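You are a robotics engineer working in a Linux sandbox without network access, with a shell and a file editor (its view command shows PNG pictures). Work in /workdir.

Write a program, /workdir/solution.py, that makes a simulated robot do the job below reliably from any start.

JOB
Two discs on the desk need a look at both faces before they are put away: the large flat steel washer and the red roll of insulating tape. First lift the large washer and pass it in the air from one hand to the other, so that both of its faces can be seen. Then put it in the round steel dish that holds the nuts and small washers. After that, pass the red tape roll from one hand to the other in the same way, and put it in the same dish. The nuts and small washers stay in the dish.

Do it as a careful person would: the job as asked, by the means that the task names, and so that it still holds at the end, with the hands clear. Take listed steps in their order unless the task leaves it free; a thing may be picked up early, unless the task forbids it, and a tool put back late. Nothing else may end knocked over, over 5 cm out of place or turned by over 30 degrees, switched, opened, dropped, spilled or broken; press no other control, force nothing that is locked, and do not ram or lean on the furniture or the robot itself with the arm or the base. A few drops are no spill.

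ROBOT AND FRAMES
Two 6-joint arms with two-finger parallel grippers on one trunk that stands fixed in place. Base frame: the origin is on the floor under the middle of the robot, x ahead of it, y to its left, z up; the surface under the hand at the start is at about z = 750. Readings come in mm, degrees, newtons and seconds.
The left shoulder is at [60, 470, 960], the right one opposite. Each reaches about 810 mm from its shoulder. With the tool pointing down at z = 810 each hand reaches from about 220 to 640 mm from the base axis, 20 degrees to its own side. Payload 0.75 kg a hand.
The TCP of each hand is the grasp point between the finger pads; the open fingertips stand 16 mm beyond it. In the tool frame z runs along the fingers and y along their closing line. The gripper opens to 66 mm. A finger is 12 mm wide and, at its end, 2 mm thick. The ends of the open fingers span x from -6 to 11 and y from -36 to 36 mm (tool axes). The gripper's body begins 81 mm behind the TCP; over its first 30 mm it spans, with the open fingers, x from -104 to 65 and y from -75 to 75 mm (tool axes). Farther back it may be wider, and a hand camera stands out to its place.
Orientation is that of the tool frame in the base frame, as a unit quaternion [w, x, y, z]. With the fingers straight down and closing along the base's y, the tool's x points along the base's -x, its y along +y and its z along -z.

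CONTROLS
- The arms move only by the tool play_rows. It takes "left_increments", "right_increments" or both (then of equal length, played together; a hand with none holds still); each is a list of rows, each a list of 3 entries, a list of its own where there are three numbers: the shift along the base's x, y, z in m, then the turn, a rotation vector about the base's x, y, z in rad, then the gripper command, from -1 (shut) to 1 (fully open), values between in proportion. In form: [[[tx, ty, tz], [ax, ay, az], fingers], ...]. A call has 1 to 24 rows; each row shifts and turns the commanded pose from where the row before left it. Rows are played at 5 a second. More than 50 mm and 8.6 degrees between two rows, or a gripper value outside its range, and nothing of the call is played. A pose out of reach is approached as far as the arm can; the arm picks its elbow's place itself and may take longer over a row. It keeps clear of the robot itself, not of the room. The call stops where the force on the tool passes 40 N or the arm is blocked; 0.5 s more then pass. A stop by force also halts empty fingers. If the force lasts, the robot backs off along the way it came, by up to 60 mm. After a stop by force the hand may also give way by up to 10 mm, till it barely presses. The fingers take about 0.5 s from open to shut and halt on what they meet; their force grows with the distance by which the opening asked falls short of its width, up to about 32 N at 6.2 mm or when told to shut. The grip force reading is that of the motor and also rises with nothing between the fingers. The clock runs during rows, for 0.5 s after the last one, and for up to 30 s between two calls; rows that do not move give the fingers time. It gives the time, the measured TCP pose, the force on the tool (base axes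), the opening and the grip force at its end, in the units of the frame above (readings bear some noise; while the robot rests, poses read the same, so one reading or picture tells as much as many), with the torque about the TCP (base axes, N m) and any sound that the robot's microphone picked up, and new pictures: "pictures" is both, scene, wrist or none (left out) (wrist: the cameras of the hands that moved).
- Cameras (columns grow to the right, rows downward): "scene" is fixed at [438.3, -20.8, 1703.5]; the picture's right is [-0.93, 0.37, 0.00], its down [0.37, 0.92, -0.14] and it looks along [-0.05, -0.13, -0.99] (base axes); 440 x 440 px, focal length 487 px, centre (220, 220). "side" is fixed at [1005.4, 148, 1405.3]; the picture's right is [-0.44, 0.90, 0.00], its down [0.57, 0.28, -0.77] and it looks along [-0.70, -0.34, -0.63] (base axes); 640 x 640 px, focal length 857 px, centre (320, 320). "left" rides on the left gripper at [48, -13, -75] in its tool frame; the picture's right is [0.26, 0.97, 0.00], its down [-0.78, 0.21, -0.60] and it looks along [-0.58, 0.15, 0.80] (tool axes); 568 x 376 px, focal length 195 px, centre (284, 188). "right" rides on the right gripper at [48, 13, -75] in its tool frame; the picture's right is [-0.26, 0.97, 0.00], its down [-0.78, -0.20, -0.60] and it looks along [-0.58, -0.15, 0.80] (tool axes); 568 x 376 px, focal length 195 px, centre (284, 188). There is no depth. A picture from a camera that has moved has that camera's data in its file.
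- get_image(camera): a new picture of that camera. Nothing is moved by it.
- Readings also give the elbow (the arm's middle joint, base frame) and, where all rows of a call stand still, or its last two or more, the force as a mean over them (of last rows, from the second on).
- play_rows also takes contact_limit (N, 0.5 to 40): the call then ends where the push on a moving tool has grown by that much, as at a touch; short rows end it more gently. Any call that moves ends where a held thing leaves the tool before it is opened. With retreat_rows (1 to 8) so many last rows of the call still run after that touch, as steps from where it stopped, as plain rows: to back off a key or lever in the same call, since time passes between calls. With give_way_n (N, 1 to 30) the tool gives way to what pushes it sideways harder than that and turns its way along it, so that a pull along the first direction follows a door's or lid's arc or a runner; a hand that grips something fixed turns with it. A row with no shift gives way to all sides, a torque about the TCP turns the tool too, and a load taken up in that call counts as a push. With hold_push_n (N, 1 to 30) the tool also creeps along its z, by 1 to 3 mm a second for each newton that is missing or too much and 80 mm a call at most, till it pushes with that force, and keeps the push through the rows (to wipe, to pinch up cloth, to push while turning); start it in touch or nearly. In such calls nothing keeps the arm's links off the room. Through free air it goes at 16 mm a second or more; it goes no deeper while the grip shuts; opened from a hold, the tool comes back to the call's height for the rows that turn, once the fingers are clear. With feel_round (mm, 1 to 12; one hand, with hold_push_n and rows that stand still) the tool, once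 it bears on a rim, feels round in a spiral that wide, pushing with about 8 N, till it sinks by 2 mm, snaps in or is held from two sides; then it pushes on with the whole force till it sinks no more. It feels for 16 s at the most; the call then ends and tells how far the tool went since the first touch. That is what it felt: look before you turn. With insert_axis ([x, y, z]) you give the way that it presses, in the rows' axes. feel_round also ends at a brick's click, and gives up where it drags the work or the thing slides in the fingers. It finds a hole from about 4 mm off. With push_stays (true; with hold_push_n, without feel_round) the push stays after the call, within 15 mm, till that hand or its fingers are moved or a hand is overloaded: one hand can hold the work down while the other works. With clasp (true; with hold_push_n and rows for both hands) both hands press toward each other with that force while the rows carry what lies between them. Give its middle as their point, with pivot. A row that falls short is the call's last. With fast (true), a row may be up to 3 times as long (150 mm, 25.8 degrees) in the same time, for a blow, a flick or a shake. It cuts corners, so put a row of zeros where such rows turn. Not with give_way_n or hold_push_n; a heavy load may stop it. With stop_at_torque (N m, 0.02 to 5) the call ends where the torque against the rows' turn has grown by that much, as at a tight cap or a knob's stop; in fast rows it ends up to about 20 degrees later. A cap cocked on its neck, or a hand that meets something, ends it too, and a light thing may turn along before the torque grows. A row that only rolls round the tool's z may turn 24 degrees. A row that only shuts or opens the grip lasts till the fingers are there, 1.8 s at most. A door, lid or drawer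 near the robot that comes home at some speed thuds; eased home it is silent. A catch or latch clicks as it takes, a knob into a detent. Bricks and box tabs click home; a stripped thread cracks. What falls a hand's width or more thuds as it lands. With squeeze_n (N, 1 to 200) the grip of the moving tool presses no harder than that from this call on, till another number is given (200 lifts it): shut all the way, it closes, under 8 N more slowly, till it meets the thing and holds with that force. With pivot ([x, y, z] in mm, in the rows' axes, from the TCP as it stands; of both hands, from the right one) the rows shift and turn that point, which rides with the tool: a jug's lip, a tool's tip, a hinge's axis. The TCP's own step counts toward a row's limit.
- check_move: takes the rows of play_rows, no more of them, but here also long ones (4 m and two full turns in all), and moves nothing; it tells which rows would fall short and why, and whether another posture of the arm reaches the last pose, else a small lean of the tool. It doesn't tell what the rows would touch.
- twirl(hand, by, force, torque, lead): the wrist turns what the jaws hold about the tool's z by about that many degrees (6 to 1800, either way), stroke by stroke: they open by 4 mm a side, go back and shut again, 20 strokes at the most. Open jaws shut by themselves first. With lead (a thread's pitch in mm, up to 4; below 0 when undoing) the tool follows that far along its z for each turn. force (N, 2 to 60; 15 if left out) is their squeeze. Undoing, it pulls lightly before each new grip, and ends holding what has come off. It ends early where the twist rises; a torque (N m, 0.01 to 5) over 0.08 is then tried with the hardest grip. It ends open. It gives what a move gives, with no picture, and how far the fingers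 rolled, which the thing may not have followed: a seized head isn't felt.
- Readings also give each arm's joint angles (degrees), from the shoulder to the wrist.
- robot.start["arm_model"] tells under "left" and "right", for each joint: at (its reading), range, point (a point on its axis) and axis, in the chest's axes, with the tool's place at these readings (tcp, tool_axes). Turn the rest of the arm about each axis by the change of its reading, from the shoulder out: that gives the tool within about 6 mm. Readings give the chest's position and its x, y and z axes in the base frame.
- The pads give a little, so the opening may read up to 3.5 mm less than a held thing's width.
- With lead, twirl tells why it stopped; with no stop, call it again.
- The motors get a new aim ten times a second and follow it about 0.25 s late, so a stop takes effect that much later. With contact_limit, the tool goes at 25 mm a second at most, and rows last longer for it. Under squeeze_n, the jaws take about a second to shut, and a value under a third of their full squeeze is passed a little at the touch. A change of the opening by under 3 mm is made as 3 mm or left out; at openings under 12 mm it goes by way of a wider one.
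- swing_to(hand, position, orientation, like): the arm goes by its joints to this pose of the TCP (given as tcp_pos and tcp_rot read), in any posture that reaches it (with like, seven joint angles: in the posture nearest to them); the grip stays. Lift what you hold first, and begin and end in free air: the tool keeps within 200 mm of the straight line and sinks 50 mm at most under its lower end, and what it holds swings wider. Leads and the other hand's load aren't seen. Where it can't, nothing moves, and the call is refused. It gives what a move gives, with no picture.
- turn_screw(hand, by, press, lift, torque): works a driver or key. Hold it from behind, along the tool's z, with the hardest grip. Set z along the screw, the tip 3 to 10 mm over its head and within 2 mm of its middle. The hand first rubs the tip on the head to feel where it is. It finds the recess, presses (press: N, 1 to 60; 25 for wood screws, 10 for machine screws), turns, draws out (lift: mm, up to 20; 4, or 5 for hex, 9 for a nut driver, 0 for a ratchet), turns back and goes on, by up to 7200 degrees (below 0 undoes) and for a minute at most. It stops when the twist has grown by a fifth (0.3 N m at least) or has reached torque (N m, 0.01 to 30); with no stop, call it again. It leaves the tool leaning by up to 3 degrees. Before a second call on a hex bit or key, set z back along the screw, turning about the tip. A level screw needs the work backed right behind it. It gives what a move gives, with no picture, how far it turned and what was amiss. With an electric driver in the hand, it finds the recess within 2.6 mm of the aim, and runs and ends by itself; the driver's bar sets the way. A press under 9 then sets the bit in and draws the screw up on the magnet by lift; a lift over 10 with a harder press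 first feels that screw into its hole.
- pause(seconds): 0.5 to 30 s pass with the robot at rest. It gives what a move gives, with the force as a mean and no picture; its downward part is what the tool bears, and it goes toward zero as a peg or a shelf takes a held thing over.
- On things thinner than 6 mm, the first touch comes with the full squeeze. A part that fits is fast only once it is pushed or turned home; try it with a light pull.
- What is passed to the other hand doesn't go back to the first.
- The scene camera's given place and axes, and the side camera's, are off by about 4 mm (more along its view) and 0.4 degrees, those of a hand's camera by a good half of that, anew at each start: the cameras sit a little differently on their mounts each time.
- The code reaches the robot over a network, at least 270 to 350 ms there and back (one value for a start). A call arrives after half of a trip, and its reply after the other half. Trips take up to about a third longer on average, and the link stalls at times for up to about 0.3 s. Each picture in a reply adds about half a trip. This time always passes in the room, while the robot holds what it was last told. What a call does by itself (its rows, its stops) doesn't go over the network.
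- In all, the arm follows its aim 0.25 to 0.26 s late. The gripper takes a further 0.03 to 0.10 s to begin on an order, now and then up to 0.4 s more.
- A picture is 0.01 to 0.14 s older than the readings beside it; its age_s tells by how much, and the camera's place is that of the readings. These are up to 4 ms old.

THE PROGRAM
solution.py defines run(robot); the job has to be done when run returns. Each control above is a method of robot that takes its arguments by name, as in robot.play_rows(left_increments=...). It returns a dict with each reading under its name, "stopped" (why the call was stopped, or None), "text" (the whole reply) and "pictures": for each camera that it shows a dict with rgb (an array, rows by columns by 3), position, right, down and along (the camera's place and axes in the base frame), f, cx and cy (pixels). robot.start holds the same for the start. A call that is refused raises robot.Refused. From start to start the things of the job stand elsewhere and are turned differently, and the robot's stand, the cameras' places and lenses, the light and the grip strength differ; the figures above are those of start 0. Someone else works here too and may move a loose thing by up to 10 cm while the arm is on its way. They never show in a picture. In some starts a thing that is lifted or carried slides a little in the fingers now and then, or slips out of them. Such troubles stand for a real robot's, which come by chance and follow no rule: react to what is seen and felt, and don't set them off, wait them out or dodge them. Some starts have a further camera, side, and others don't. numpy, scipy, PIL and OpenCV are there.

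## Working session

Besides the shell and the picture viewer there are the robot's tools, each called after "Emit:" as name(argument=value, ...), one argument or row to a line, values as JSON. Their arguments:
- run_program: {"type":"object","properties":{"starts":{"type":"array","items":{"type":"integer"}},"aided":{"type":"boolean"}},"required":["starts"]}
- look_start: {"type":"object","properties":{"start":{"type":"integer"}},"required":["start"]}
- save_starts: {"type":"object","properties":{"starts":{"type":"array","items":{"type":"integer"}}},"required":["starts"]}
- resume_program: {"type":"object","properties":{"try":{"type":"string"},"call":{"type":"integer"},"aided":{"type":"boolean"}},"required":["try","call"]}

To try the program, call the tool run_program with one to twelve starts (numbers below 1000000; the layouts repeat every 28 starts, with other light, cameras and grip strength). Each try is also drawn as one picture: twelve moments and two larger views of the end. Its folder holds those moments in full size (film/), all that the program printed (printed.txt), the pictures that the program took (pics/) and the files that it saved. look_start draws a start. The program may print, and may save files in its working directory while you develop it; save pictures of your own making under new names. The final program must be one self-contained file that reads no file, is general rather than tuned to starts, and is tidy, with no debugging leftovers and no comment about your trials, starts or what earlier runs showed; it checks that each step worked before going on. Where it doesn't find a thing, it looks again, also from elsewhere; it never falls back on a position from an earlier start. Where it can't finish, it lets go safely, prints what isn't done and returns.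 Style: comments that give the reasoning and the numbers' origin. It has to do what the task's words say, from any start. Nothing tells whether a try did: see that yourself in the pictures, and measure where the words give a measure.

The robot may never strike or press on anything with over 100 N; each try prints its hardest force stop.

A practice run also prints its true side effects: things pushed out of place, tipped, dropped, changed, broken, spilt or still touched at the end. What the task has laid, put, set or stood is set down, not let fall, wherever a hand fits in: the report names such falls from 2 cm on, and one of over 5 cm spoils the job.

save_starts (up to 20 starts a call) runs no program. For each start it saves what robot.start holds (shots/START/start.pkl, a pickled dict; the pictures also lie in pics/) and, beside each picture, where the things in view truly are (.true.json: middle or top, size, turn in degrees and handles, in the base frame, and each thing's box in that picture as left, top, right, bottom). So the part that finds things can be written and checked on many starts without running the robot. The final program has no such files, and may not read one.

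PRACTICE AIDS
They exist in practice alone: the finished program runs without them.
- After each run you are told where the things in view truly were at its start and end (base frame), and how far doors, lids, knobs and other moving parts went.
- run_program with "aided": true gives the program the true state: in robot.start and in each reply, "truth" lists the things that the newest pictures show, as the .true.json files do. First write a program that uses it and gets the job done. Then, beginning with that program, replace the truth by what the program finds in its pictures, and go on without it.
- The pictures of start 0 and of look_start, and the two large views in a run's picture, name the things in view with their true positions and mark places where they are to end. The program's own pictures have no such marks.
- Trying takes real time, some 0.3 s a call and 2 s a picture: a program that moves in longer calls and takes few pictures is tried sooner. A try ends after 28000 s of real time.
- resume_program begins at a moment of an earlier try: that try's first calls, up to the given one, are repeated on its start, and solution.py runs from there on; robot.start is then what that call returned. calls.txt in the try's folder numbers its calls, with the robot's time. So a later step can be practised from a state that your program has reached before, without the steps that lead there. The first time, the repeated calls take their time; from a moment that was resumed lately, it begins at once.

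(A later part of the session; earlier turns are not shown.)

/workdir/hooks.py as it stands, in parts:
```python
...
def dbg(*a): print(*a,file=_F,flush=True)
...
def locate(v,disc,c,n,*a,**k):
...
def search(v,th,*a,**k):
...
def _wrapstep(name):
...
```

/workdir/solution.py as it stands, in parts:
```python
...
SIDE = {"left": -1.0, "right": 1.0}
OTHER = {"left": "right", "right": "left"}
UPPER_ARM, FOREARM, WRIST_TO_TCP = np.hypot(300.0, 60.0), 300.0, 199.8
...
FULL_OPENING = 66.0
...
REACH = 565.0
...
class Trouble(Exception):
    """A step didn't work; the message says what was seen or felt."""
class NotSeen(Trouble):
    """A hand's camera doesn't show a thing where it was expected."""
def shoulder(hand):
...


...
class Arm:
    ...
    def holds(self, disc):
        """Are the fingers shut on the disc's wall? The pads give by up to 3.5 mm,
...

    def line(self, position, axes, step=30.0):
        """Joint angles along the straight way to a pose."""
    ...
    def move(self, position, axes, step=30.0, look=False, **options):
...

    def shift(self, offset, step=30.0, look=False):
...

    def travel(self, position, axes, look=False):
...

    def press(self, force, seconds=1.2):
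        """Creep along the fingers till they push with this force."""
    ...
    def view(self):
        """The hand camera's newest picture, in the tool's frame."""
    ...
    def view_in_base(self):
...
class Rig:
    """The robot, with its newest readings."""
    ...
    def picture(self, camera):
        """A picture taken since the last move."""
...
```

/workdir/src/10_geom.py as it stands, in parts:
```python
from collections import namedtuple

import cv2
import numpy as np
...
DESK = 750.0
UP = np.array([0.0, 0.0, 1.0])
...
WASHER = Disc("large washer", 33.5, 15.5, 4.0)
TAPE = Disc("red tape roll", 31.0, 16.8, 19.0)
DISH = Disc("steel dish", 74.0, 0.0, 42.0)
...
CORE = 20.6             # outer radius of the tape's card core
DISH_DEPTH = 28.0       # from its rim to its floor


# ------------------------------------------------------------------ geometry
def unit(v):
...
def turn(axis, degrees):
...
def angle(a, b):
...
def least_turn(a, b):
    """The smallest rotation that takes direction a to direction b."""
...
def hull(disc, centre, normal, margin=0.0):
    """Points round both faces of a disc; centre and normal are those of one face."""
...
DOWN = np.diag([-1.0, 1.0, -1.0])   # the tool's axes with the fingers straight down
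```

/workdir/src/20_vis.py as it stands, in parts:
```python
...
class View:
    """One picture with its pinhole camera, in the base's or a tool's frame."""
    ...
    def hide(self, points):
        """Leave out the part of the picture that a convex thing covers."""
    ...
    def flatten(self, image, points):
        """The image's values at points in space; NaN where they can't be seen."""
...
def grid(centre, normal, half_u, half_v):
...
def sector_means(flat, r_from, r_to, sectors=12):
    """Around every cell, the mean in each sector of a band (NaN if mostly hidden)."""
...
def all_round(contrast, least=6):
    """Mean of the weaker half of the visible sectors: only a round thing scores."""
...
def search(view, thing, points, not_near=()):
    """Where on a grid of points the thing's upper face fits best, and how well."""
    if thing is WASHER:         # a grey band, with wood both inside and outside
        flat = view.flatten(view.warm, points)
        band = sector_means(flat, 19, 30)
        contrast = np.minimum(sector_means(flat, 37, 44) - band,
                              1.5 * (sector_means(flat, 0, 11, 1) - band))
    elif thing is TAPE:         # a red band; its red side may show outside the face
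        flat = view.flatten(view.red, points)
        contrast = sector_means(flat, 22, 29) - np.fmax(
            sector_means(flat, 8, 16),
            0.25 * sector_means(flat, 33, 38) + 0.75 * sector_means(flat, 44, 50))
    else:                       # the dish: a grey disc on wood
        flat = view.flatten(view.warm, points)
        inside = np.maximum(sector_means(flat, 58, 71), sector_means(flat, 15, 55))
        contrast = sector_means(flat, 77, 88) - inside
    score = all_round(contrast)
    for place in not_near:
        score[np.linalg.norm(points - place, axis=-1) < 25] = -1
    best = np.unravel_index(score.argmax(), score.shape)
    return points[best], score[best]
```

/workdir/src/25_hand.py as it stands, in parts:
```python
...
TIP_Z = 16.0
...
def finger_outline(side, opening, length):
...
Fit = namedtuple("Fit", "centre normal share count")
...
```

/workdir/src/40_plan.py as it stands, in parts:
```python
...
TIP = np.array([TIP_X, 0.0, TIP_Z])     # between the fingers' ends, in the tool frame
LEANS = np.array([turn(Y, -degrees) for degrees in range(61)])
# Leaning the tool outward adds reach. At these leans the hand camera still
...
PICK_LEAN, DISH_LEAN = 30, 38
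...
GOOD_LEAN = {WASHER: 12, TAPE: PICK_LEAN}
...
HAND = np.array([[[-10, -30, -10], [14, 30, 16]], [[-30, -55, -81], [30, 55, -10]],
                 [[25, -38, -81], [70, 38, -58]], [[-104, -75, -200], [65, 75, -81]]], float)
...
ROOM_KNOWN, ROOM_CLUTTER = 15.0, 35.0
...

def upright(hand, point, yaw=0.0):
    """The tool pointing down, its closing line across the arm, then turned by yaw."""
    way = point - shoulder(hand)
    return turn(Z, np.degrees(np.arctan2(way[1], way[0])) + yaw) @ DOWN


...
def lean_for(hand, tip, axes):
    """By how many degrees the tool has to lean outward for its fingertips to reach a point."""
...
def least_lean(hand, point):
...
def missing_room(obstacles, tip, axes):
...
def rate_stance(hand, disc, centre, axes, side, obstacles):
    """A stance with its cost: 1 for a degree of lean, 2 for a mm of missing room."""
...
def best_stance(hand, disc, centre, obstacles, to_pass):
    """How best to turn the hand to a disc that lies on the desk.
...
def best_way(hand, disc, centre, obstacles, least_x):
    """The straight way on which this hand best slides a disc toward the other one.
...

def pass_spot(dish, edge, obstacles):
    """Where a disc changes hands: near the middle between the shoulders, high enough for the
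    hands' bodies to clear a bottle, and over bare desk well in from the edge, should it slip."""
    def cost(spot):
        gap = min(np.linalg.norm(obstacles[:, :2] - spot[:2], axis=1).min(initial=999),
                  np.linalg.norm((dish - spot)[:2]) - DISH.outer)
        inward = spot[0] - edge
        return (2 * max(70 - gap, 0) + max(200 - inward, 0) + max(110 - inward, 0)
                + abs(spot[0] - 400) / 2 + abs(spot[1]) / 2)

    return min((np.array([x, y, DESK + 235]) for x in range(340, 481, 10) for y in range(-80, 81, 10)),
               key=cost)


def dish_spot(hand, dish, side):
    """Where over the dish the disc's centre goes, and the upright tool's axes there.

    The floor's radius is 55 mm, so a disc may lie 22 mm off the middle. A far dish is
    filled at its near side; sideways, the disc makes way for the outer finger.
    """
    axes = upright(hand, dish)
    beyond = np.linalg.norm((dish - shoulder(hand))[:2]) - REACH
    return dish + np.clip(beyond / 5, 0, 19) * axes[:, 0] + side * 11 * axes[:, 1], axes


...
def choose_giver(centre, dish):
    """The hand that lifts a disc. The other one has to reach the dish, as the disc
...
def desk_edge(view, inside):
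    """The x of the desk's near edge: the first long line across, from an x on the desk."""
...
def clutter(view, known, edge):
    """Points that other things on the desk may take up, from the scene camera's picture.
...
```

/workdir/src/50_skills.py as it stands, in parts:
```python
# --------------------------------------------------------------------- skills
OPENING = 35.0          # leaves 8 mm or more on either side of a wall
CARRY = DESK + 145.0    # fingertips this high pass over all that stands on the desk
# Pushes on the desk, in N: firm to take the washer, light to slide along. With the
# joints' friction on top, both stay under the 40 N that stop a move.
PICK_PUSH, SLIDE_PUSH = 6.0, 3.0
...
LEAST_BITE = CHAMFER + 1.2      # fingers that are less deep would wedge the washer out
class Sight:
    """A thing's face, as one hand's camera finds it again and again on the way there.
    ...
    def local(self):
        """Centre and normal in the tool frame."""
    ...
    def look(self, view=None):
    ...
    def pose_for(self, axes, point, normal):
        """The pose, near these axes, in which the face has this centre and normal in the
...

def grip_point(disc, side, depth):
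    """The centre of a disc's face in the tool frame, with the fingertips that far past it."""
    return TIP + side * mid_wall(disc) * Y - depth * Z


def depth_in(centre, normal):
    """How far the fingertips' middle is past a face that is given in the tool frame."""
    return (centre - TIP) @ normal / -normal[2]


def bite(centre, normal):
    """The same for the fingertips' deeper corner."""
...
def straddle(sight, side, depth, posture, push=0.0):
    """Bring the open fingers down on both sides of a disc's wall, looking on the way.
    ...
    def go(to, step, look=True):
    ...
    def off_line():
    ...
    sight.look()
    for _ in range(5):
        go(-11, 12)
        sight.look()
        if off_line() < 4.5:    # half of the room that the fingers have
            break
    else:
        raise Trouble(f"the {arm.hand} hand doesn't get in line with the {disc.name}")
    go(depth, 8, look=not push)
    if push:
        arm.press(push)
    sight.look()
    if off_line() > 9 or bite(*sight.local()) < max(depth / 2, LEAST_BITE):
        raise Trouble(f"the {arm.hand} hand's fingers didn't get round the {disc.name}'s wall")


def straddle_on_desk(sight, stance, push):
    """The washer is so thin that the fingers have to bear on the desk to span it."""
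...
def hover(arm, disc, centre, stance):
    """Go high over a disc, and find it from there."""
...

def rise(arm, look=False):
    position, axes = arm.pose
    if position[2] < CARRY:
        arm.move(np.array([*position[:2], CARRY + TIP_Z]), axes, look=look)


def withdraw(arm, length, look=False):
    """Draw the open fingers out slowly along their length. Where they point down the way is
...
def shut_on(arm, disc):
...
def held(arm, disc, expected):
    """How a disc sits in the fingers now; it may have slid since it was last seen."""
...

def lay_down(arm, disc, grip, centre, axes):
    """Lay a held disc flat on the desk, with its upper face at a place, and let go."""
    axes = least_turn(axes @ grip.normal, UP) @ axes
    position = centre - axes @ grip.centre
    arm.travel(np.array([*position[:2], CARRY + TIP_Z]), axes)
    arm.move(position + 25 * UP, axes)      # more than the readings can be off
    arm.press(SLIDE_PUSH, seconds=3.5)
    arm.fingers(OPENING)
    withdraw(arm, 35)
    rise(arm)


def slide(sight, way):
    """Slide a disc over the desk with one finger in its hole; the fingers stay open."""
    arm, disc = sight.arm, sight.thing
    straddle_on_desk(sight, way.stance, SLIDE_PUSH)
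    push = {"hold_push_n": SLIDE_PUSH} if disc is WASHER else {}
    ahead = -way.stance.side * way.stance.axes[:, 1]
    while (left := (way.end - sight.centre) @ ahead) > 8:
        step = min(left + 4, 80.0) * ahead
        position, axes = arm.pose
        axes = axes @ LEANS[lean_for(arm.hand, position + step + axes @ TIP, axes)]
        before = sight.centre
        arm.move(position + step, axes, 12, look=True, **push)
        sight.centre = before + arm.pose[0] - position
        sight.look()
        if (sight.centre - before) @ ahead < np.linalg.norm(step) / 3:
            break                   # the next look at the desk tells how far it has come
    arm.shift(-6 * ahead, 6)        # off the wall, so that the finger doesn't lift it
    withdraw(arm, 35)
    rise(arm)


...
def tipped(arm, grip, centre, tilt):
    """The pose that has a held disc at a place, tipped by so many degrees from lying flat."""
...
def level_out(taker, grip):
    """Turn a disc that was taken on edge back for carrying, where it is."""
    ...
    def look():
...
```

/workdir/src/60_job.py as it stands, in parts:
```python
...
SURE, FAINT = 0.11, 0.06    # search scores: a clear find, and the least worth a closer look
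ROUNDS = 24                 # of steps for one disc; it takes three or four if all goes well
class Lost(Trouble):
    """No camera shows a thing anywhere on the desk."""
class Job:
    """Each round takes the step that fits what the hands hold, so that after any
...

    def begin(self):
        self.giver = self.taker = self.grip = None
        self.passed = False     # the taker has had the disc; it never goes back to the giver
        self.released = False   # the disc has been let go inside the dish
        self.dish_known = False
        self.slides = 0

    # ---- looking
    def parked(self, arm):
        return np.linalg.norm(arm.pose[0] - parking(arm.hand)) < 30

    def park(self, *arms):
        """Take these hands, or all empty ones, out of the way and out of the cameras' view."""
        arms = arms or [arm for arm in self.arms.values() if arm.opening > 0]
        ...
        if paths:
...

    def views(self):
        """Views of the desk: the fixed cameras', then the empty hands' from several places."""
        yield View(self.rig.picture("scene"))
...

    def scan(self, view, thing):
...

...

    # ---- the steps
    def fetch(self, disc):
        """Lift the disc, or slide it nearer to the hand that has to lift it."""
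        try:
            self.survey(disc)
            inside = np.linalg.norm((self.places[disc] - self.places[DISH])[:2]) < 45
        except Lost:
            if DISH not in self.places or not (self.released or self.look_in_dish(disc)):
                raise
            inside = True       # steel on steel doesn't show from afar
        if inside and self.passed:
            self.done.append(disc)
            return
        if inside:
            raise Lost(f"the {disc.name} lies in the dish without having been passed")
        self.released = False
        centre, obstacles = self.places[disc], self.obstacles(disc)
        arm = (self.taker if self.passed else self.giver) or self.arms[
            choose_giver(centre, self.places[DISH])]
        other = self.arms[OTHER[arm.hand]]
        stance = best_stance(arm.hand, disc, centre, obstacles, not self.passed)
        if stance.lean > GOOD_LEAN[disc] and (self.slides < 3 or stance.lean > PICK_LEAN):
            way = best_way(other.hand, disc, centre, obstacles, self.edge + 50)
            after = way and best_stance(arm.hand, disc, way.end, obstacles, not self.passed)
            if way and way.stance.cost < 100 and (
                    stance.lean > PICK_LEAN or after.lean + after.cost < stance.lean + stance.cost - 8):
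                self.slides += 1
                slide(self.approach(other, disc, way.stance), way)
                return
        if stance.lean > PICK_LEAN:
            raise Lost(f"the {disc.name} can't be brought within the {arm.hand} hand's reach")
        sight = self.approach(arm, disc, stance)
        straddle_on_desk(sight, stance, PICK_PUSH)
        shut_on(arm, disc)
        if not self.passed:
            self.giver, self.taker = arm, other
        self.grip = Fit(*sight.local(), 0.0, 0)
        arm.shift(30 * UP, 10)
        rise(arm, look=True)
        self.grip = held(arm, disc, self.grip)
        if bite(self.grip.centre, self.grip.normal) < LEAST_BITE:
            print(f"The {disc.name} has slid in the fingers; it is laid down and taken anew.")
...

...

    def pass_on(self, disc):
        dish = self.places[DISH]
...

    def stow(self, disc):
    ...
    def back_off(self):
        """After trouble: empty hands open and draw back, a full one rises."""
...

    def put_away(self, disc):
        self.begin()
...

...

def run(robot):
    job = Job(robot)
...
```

View /workdir/v/a.png

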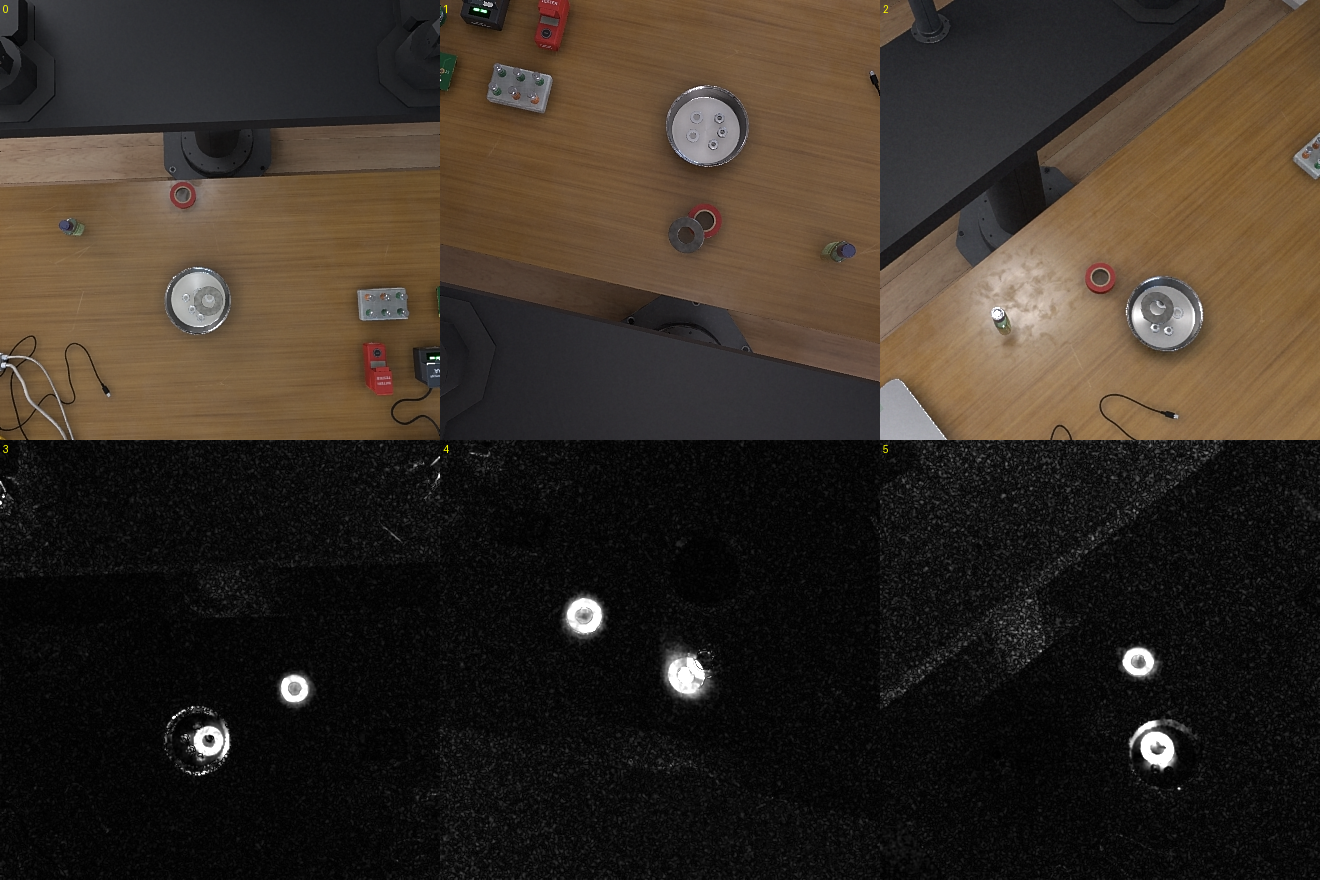

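```bash
cd /workdir && cp -r src src_v1 && python3 - <<'E'
import re
def sub(f,a,b):
    s=open(f).read();assert s.count(a)==1,(f,a,s.count(a));open(f,'w').write(s.replace(a,b))
for f in('20_vis','25_hand','30_arm'):
    s=open(f'src/{f}.py').read();open(f'src/{f}.py','w').write('\n\n'+s.lstrip('\n'))
sub('src/10_geom.py','''DISH_DEPTH = 28.0       # from its rim to its floor
''','''DISH_DEPTH = 28.0       # from its rim to its floor
DISH_FLOOR = 55.0       # the floor's radius
''')
sub('src/20_vis.py','''    score = all_round(contrast)
    for place in not_near:
        score[np.linalg.norm(points - place, axis=-1) < 25] = -1
    best = np.unravel_index(score.argmax(), score.shape)
    return points[best], score[best]
''','''    return best_cell(points, all_round(contrast), not_near)


def newcomer(view, before, points, not_near):
    """Where a fixed camera's picture has changed most over a disc's width, and how much.

    This finds a disc however it has fallen. The pictures' grain stays under 0.08.
    """
    change = np.log((view.rgb + 7) / (before.rgb + 7))
    change = np.linalg.norm(change - np.median(change, axis=(0, 1)), axis=2)
    flat = before.flatten(np.clip(change - 0.08, 0, 0.3), points)
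    return best_cell(points, sector_means(np.nan_to_num(flat), 0, 30, 1)[0], not_near)


def best_cell(points, score, not_near):
    for place in not_near:
        score[np.linalg.norm((points - place)[..., :2], axis=-1) < 30] = -1
    best = np.unravel_index(np.nanargmax(score), score.shape)
    return points[best], score[best]
''')
open('src/25_hand.py','a').write('''

def locate_fallen(views, disc, place):
    """The pose of a disc near a place, at any tilt up to about 70 degrees, or None.

    One view can't tell a tilt from its mirror image, so a second has to bear it out.
    """
    centre = np.array([*place[:2], DESK + disc.thick + 15])
    best = None
    for tilt, count in ((0, 1), (22, 6), (42, 10), (60, 12)):
        for k in range(count):
            first = locate(views[0], disc, centre, turn(Z, 360 * k / count) @ turn(X, tilt) @ UP, 30, 7.0)
            second = first and locate(views[1], disc, first.centre, first.normal, 12, 2.5)
            if second and (best is None or first.share * second.share > best.share):
                best = Fit((first.centre + second.centre) / 2, unit(first.normal + second.normal),
                           first.share * second.share, first.count + second.count)
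        if best and best.share > 0.9:
            break
    return best
''')
sub('src/40_plan.py','''def pass_spot(''','''def ground(points, places):
    """The height of what is under each point: the desk, the dish's bowl or a disc."""
    height = np.full(len(points), DESK)
    for thing, centre in places.items():
        far = np.linalg.norm(points[:, :2] - centre[:2], axis=1)
        hollow = np.interp(far, [DISH_FLOOR - 3, DISH.outer - 8], [DISH_DEPTH, 0]) if thing is DISH else 0
        height = np.where(far < thing.outer + 4, np.maximum(height, centre[2] - hollow), height)
    return height


def free_stance(hand, disc, fit, places, bystanders, missed):
    """How best to grip a disc that lies tilted or on other things: (cost, axes, side).

    The closing line stays in the disc's plane, and the tool may lean about that line.
    missed holds the directions, from the disc's centre, of walls that have been tried in vain.
    """
    fingers = np.vstack([finger_outline(side, OPENING + 4, length)[[0, 3]]
                         for side in (-1, 1) for length in range(0, 61, 6)])
    fronts = np.array([[x, y, high[2]] for low, high in HAND[2:]
                       for x in np.linspace(low[0], high[0], 9) for y in np.linspace(low[1], high[1], 7)])
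    options = []
    for yaw, side, lean in product(range(-90, 91, 15), (1, -1), range(-35, 46, 5)):
        axes = least_turn(UP, fit.normal) @ upright(hand, fit.centre, yaw) @ turn(Y, -lean)
        position = fit.centre - axes @ grip_point(disc, side, FREE_DEPTH[disc])
        far = np.linalg.norm(position - WRIST_TO_TCP * axes[:, 2] - shoulder(hand))
        tilt = angle(axes[:, 2], -UP)
        # Fingertips may just touch; the camera and the body keep 12 mm off.
        sunk = [max((ground(p, places) - p[:, 2]).max() + room, 0)
                for p, room in ((position + fingers @ axes.T, 4), (position + fronts @ axes.T, 12))]
        cost = (max(lean, -2 * lean) / 3 + tilt / 3 + 3 * max(tilt - 45, 0) + abs(yaw) / 15
                + 5 * max(far - REACH, 0) + 4 * sunk[0] + 3 * sunk[1]
                + 2 * missing_room(bystanders, position + axes @ TIP, axes)
                + 8 * (side == SIDE[hand])
                + 25 * sum(angle(wall, -side * axes[:, 1]) < 25 for wall in missed))
        options.append((cost, axes, side))
    return min(options, key=lambda option: option[0])


def free_place(hands, disc, edge, obstacles):
    """A bare place for a disc on the desk that all these hands reach well."""
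    def cost(place):
        gap = np.linalg.norm((obstacles[:, :3] - place)[:, :2], axis=1).min(initial=999)
        return (2 * max(disc.outer + ROOM_CLUTTER - gap, 0) + (edge + 170 - place[0]) / 10
                + sum(rate_stance(hand, disc, place, upright(hand, place), -SIDE[hand], obstacles).cost
                      for hand in hands))

    return min((np.array([edge + x, y, DESK + disc.thick])
                for x in range(70, 171, 25) for y in range(-350, 351, 25)), key=cost)


def pass_spot(''')
sub('src/40_plan.py','''    The floor's radius is 55 mm, so a disc may lie 22 mm off the middle. A far dish is
    filled at its near side; sideways, the disc makes way for the outer finger.''','''    On the floor a disc may lie 22 mm off the middle. A far dish is filled at its
    near side; sideways, the disc makes way for the outer finger.''')
sub('src/40_plan.py','''LEANS = np.array''','''OPENING = 35.0          # leaves 8 mm or more on either side of a wall
FREE_DEPTH = {WASHER: 7.0, TAPE: 11.0}  # of the fingertips, for a disc that isn't on the desk
LEANS = np.array''')
sub('src/50_skills.py','''OPENING = 35.0          # leaves 8 mm or more on either side of a wall
''','')
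s=open('src/50_skills.py').read()
g=s[s.index('def grip_point'):s.index('def depth_in')]
sub('src/50_skills.py',g,'')
sub('src/40_plan.py','def upright(',g+'def upright(')
sub('src/10_geom.py','from collections import namedtuple\n','from collections import namedtuple\nfrom itertools import product\n')
sub('src/50_skills.py','''    go(depth, 8, look=not push)
    if push:
        arm.press(push)
    sight.look()
    if off_line() > 9 or bite(*sight.local()) < max(depth / 2, LEAST_BITE):
        raise Trouble(f"the {arm.hand} hand's fingers didn't get round the {disc.name}'s wall")
''','''    for _ in range(2):      # the soft arm may stop some mm short
        go(depth, 8, look=not push)
        if push:
            arm.press(push)
        sight.look()
        if off_line() > 9:
            break
        if bite(*sight.local()) >= max(depth / 2, LEAST_BITE):
            return
    raise Trouble(f"the {arm.hand} hand's fingers didn't get round the {disc.name}'s wall")
''')
sub('src/50_skills.py','''def rise(arm''','''def views_over(arm, place):
    """Two views of a place, from either side of the arm's line and 30 degrees apart."""
    axes = upright(arm.hand, place) @ LEANS[least_lean(arm.hand, place)]
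    position = place + (CARRY - place[2]) * (UP - 0.5 * axes[:, 2] * [1, 1, 0])
    arm.opening = FULL_OPENING
    views = []
    for side in (1, -1):
        arm.travel(position + 55 * side * SIDE[arm.hand] * axes[:, 1], axes, look=True)
        views.append(arm.view_in_base())
    return views


def straddle_fallen(arm, disc, fit, axes, side):
    """Come to a disc that lies tilted or on other things, along the fingers' length."""
    sight = Sight(arm, disc, fit.centre, fit.normal)
    normal = axes.T @ fit.normal
    back = (CARRY - fit.centre[2]) / -axes[2, 2]
    arm.opening = OPENING
    arm.travel(*sight.pose_for(axes, grip_point(disc, side, -back), normal), look=True)
    sight.look()
    straddle(sight, side, FREE_DEPTH[disc], lambda: (axes, normal))
    return sight


def rise(arm''')

# ---- the job
J='src/60_job.py';s=open(J).read()
sub(J,s[s.index('    def begin'):s.index('    # ---- looking')],'''    def begin(self):
        self.giver = self.taker = self.grip = None
        self.good_grip = False  # fit to go on with; else the disc is laid down and taken anew
        self.passed = False     # the taker has had the disc; it never goes back to the giver
        self.released = False   # the disc has been let go inside the dish
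        self.flat = True        # the disc is known to lie flat on the desk
        self.dish_known = False
        self.before = None      # the scene camera's first view, without the disc
        self.missed = []        # walls of the fallen disc at which a grip has failed
        self.slides = 0

''')
sub(J,s[s.index('    def views'):s.index('    # ---- the steps')],'''    def scan(self, view, thing, before=None):
        """Where a view shows the thing lying flat, or else what is new since before."""
        points = grid(np.array([480.0, 0.0, DESK + thing.thick]), UP, 320, 600)
        empty = [place for other, place in self.empty if other is thing]
        if before:
            return newcomer(view, before, points + 15 * UP, empty)
        return search(view, thing, points, empty)

    def sightings(self, thing):
        """Places and their scores: by the fixed cameras, then by the empty hands' from afar."""
        scene = View(self.rig.picture("scene"))
        yield self.scan(scene, thing)
        if thing is not DISH and not self.flat and self.before:
            yield self.scan(scene, thing, self.before)
        if self.has_side:
            yield self.scan(View(self.rig.picture("side")), thing)
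        for hand, arm in self.arms.items():
            if arm.opening > 0:
                for x, y in ((300, -330), (330, -80), (480, -200)):
                    arm.travel(np.array([x, y * SIDE[hand], 1000.0]), DOWN, look=True)
                    yield self.scan(arm.view_in_base(), thing)
                self.park()

    def find(self, thing):
        place, best = None, FAINT
        for point, score in self.sightings(thing):
            if score > best:
                place, best = point, score
            if best > SURE:
                break
        self.park()
        if place is None:
            self.empty = []
            raise Lost(f"no camera finds the {thing.name}")
        self.places[thing] = np.array([*place[:2], DESK + thing.thick])

    def survey(self, disc):
        self.park()
        scene = View(self.rig.picture("scene"))
        self.places = {}
        for other in (WASHER, TAPE):
            if other is not disc and other not in self.done:
                point, score = self.scan(scene, other)
                if score > FAINT:
                    self.places[other] = point
        self.find(DISH)
        self.dish_known = True
        self.find(disc)
        if self.edge is None:
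            self.edge = desk_edge(scene, min(place[0] for place in self.places.values()))
        if self.before is None:
            self.before = copy.deepcopy(scene)
            self.before.hide(hull(disc, self.places[disc], UP, 8.0))
        self.clutter = np.insert(clutter(scene, self.places, self.edge), 3, ROOM_CLUTTER, axis=1)

    def obstacles(self, disc):
        return np.vstack([self.clutter] + [np.insert(hull(thing, place, UP), 3, ROOM_KNOWN, axis=1)
                                           for thing, place in self.places.items() if thing is not disc])

    def in_dish(self, disc):
        return np.linalg.norm((self.places[disc] - self.places[DISH])[:2]) < 50

    def inspect(self, disc):
        """How the disc lies, as the nearer hand's camera shows it."""
        place = self.places[disc]
        arm = self.arms[min(SIDE, key=lambda hand: np.linalg.norm(place - shoulder(hand)))]
        fit = locate_fallen(views_over(arm, place), disc, place)
        if fit is None:
            self.empty.append((disc, place))
            raise NotSeen(f"a closer look doesn't find the {disc.name}")
        # The readings are off by up to 6 degrees and 8 mm; propped on the tape, the washer
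        # tilts by 16 degrees or more, and on top of it, it is 19 mm up.
        self.flat = (angle(fit.normal, UP) < 10 and fit.centre[2] < DESK + disc.thick + 11
                     and not self.in_dish(disc))
        self.park()
        return fit

''')
s=open(J).read()
sub(J,s[s.index('    def fetch'):s.index('    def pass_on')],'''    def fetch(self, disc):
        """Find the disc and lift it, or bring it nearer to that."""
        self.survey(disc)
        if self.released and self.in_dish(disc):
            self.done.append(disc)
            return
        self.released = False
        fit = None if self.flat else self.inspect(disc)
        if self.flat:
            self.pick(disc)
        else:
            self.retrieve(disc, fit)

    def lifter(self, disc):
        """The arm whose turn it is to lift the disc."""
        return (self.taker if self.passed else self.giver) or self.arms[
            choose_giver(self.places[disc], self.places[DISH])]

    def pick(self, disc):
        """Lift a disc that lies flat, or slide it nearer to the hand that has to lift it."""
        centre, obstacles, arm = self.places[disc], self.obstacles(disc), self.lifter(disc)
        other = self.arms[OTHER[arm.hand]]
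        stance = best_stance(arm.hand, disc, centre, obstacles, not self.passed)
        if stance.lean > GOOD_LEAN[disc] and (self.slides < 3 or stance.lean > PICK_LEAN):
            way = best_way(other.hand, disc, centre, obstacles, self.edge + 50)
            after = way and best_stance(arm.hand, disc, way.end, obstacles, not self.passed)
            if way and way.stance.cost < 100 and (
                    stance.lean > PICK_LEAN or after.lean + after.cost < stance.lean + stance.cost - 8):
                self.slides += 1
                slide(hover(other, disc, centre, way.stance), way)
                return
        if stance.lean > PICK_LEAN:
            raise Lost(f"the {disc.name} can't be brought within the {arm.hand} hand's reach")
        sight = hover(arm, disc, centre, stance)
        straddle_on_desk(sight, stance, PICK_PUSH)
        self.lift(sight)

    def retrieve(self, disc, fit):
        """Lift a disc that has fallen on other things. One that fell into the dish is lifted
        too, as it is to be set down there."""
        # The scene camera tells best where it lies among the others, the hand's how high.
        among = fit._replace(centre=np.array([*self.places[disc][:2], fit.centre[2]]))
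        others = {thing: place for thing, place in self.places.items() if thing is not disc}
        options = []
        for arm in [self.taker] if self.passed else self.arms.values():
            cost, axes, side = free_stance(arm.hand, disc, among, others, self.clutter, self.missed)
            options.append((cost + 15 * (arm is not self.lifter(disc)), arm, axes, side))
        cost, arm, axes, side = min(options, key=lambda option: option[0])
        if cost > 130 or len(self.missed) > 4:
            if self.passed and self.in_dish(disc):
                print(f"The {disc.name} fell into the dish, where no hand gets it to set it down anew.")
                self.done.append(disc)
                return
            raise Lost(f"no hand gets at the {disc.name} as it lies")
        self.missed.append(-side * axes[:, 1])
        self.lift(straddle_fallen(arm, disc, fit, axes, side))
        self.missed = []

    def lift(self, sight):
        arm, disc = sight.arm, sight.thing
        shut_on(arm, disc)
        self.flat = False
        if not self.passed:
            self.giver = self.lifter(disc)
            self.taker = self.arms[OTHER[self.giver.hand]]
        self.grip = Fit(*sight.local(), 0.0, 0)
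        # A hand that leans back to the disc, or far forward, can't hold it out to the other.
        lean = np.degrees(np.arcsin(-self.grip.normal[0]))
        self.good_grip = arm is self.lifter(disc) and -10 < lean < (50 if self.passed else PICK_LEAN + 5)
        arm.shift(30 * UP, 10)
        rise(arm, look=True)
        self.grip = held(arm, disc, self.grip)
        self.good_grip &= bite(self.grip.centre, self.grip.normal) >= LEAST_BITE

    def set_aside(self, arm, disc):
        """Lay the disc on a bare part of the desk, from where it can be taken anew."""
        level_out(arm, self.grip)
        place = free_place({arm.hand, self.lifter(disc).hand}, disc, self.edge, self.obstacles(disc))
        lay_down(arm, disc, self.grip, place)
        self.flat = True

''')
s=open(J).read()
sub(J,s[s.index('    def put_away'):s.index('def run(')],'''    def holder(self, disc):
        return next((arm for arm in self.arms.values() if arm.holds(disc)), None)

    def put_away(self, disc):
        self.begin()
        trouble, losses = False, 0
        for _ in range(ROUNDS):
            try:
                if trouble:
                    self.back_off()
                    trouble = self.flat = False
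                if not self.holder(disc):
                    self.fetch(disc)
                elif not self.good_grip:
                    self.set_aside(self.holder(disc), disc)
                elif self.passed:
                    self.stow(disc)
                else:
                    self.pass_on(disc)
            except Trouble as what:
                print(f"With the {disc.name}: {what}.")
                trouble, losses = True, losses + isinstance(what, Lost)
            if disc in self.done or losses == 2:
                break
        return disc in self.done

    def let_go(self, disc):
        """Lay down a disc that is still held, and clear the hands."""
        self.back_off()
        if self.holder(disc):
            self.set_aside(self.holder(disc), disc)


''')
sub('src/10_geom.py','from collections import namedtuple\n','import copy\nfrom collections import namedtuple\n')
s=open('src/50_skills.py').read()
sub('src/50_skills.py',s[s.index('def lay_down'):s.index('def slide(')],'''def lay_down(arm, disc, grip, centre):
    """Lay a held disc on the desk, with its upper face at a place, and let go."""
    axes = upright(arm.hand, centre)
    axes = least_turn(axes @ grip.normal, UP) @ axes
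    axes = axes @ LEANS[lean_for(arm.hand, centre + axes @ (TIP - grip.centre), axes)]
    position = centre - axes @ grip.centre
    position[2] += disc.outer * np.linalg.norm(np.cross(axes @ grip.normal, UP))
    arm.travel(np.array([*position[:2], CARRY + TIP_Z]), axes)
    arm.move(position + 25 * UP, axes)      # more than the readings can be off
    arm.press(SLIDE_PUSH, seconds=3.5)
    arm.fingers(OPENING)
    withdraw(arm, 35)
    rise(arm)


''')
E
cat >> hooks.py <<'E'
_lf=locate_fallen
def locate_fallen(views,disc,place):
    global locate
    keep=locate;locate=_lo;t=_tm.time()
    try: f=_lf(views,disc,place)
    finally: locate=keep
    for v in views: _LOC.append(dict(pic=v.pic,pos=v.position,axes=v.axes,free=v.free>.5,disc=tuple(disc),c=place,n=UP,a=(),k={},fit=f and tuple(f)))
    dbg('== fallen',len(_LOC)-2,place,'->',*((f.centre,np.degrees(f.normal)[:2],'tilt %.0f'%angle(f.normal,UP),round(f.share,2)) if f else (None,)),'%.0fs'%(_tm.time()-t))
    return f
_nc=newcomer
def newcomer(*a):
    r=_nc(*a);dbg('  newcomer',r[0],round(float(r[1]),3));return r
_fs=free_stance
def free_stance(h,d,f,*a):
    r=_fs(h,d,f,*a);A=r[1];dbg('== stance',h[0],'cost %.0f'%r[0],'side',r[2],'z',np.degrees(A[:2,2]),'y',A[:,1]*10,'lean %.0f'%np.degrees(np.arcsin(-(A.T@f.normal)[0])));return r
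for _n in('set_aside',): _wrapstep(_n)
_sv=Job.survey
def _survey(s,d):
    try: _sv(s,d)
    finally:
        for t in getattr(s.rig,'truth',[]):
            if t['name']==('large steel washer' if d is WASHER else 'insulating tape') and not s.flat: dbg('== truth',t['centre'],'tilt',t['tilt'],'dish',s.places.get(DISH,np.zeros(2))[:2])
Job.survey=_survey
def _picture(s,c):
    P=s.reply.setdefault('pictures',{})
    if c not in P:
        r=s.robot.get_image(camera=c);P[c]=r['pictures'][c]
        if c=='scene' and r.get('truth'): s.truth=r['truth'] if isinstance(r['truth'],list) else r['truth'].get('things',[])
    return P[c]
Rig.picture=_picture
E
cat > drop.py <<'E'


# ---- practice only: scripted drops
PLAN={}
exec(open('/workdir/plan.py').read()) if False else None
def _drop(job,disc,where):
    arm=job.holder(disc);g=job.grip;level_out(arm,g);rng=job.rng
    a=rng.uniform(0,2*np.pi);d=np.array([np.cos(a),np.sin(a),0]);dish=job.places[DISH]
    tow=unit((shoulder(arm.hand)-dish)*[1,1,0]);tilt=0
    if where=='dish': c=dish+d*rng.uniform(0,30)+rng.uniform(40,110)*UP
    elif where=='rim': c=dish+turn(Z,rng.uniform(-80,80))@tow*rng.uniform(80,90)+22*UP
    elif where=='tape': c=job.places[TAPE]+d*rng.uniform(33,55)+30*UP
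    elif where=='top': c=job.places[TAPE]+d*rng.uniform(5,20)+25*UP
    else: c=pass_spot(dish,job.edge,job.obstacles(disc))-20*UP;tilt=where
    if tilt: p,A=tipped(arm,g,c,tilt)
    else:
        A=upright(arm.hand,c);A=least_turn(A@g.normal,UP)@A;A=A@LEANS[min(lean_for(arm.hand,c+A@(TIP-g.centre),A),35)];p=c-A@g.centre+disc.thick*UP
        arm.travel(np.array([*p[:2],CARRY+20]),A)
    arm.travel(p,A);arm.opening=OPENING
    dbg('== DROP',where,c)
    try: arm.shift(-40*A[:,2],30)
    finally: raise Trouble('dropped on purpose')
def _inject(name):
    f=getattr(Job,name)
    def g(s,disc):
        if not hasattr(s,'todo'):
            s.rng=np.random.default_rng(int(s.rig.robot.start['pictures']['scene']['rgb'].sum()));s.todo={k:list(v) for k,v in PLAN.items()}
        q=s.todo.get((name,disc.name[-4:]),[])
        if q:
            w=q.pop(0)
            if w=='stop': raise SystemExit
            _drop(s,disc,w)
        return f(s,disc)
    setattr(Job,name,g)
_inject('pass_on');_inject('stow')
_r0=run
def run(robot):
    try: _r0(robot)
    except SystemExit: pass
E
sed -i '/plan.py/d' drop.py
cat > p1.py <<'E'
PLAN.update({('pass_on','sher'):['tape','rim'],('stow','sher'):['dish'],('pass_on','roll'):[45],('stow','roll'):['dish']})
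E
bash mk.sh drop.py p1.py; python3 -m pyflakes solution.py 2>/dev/null | head
```

```text
(no output)
```

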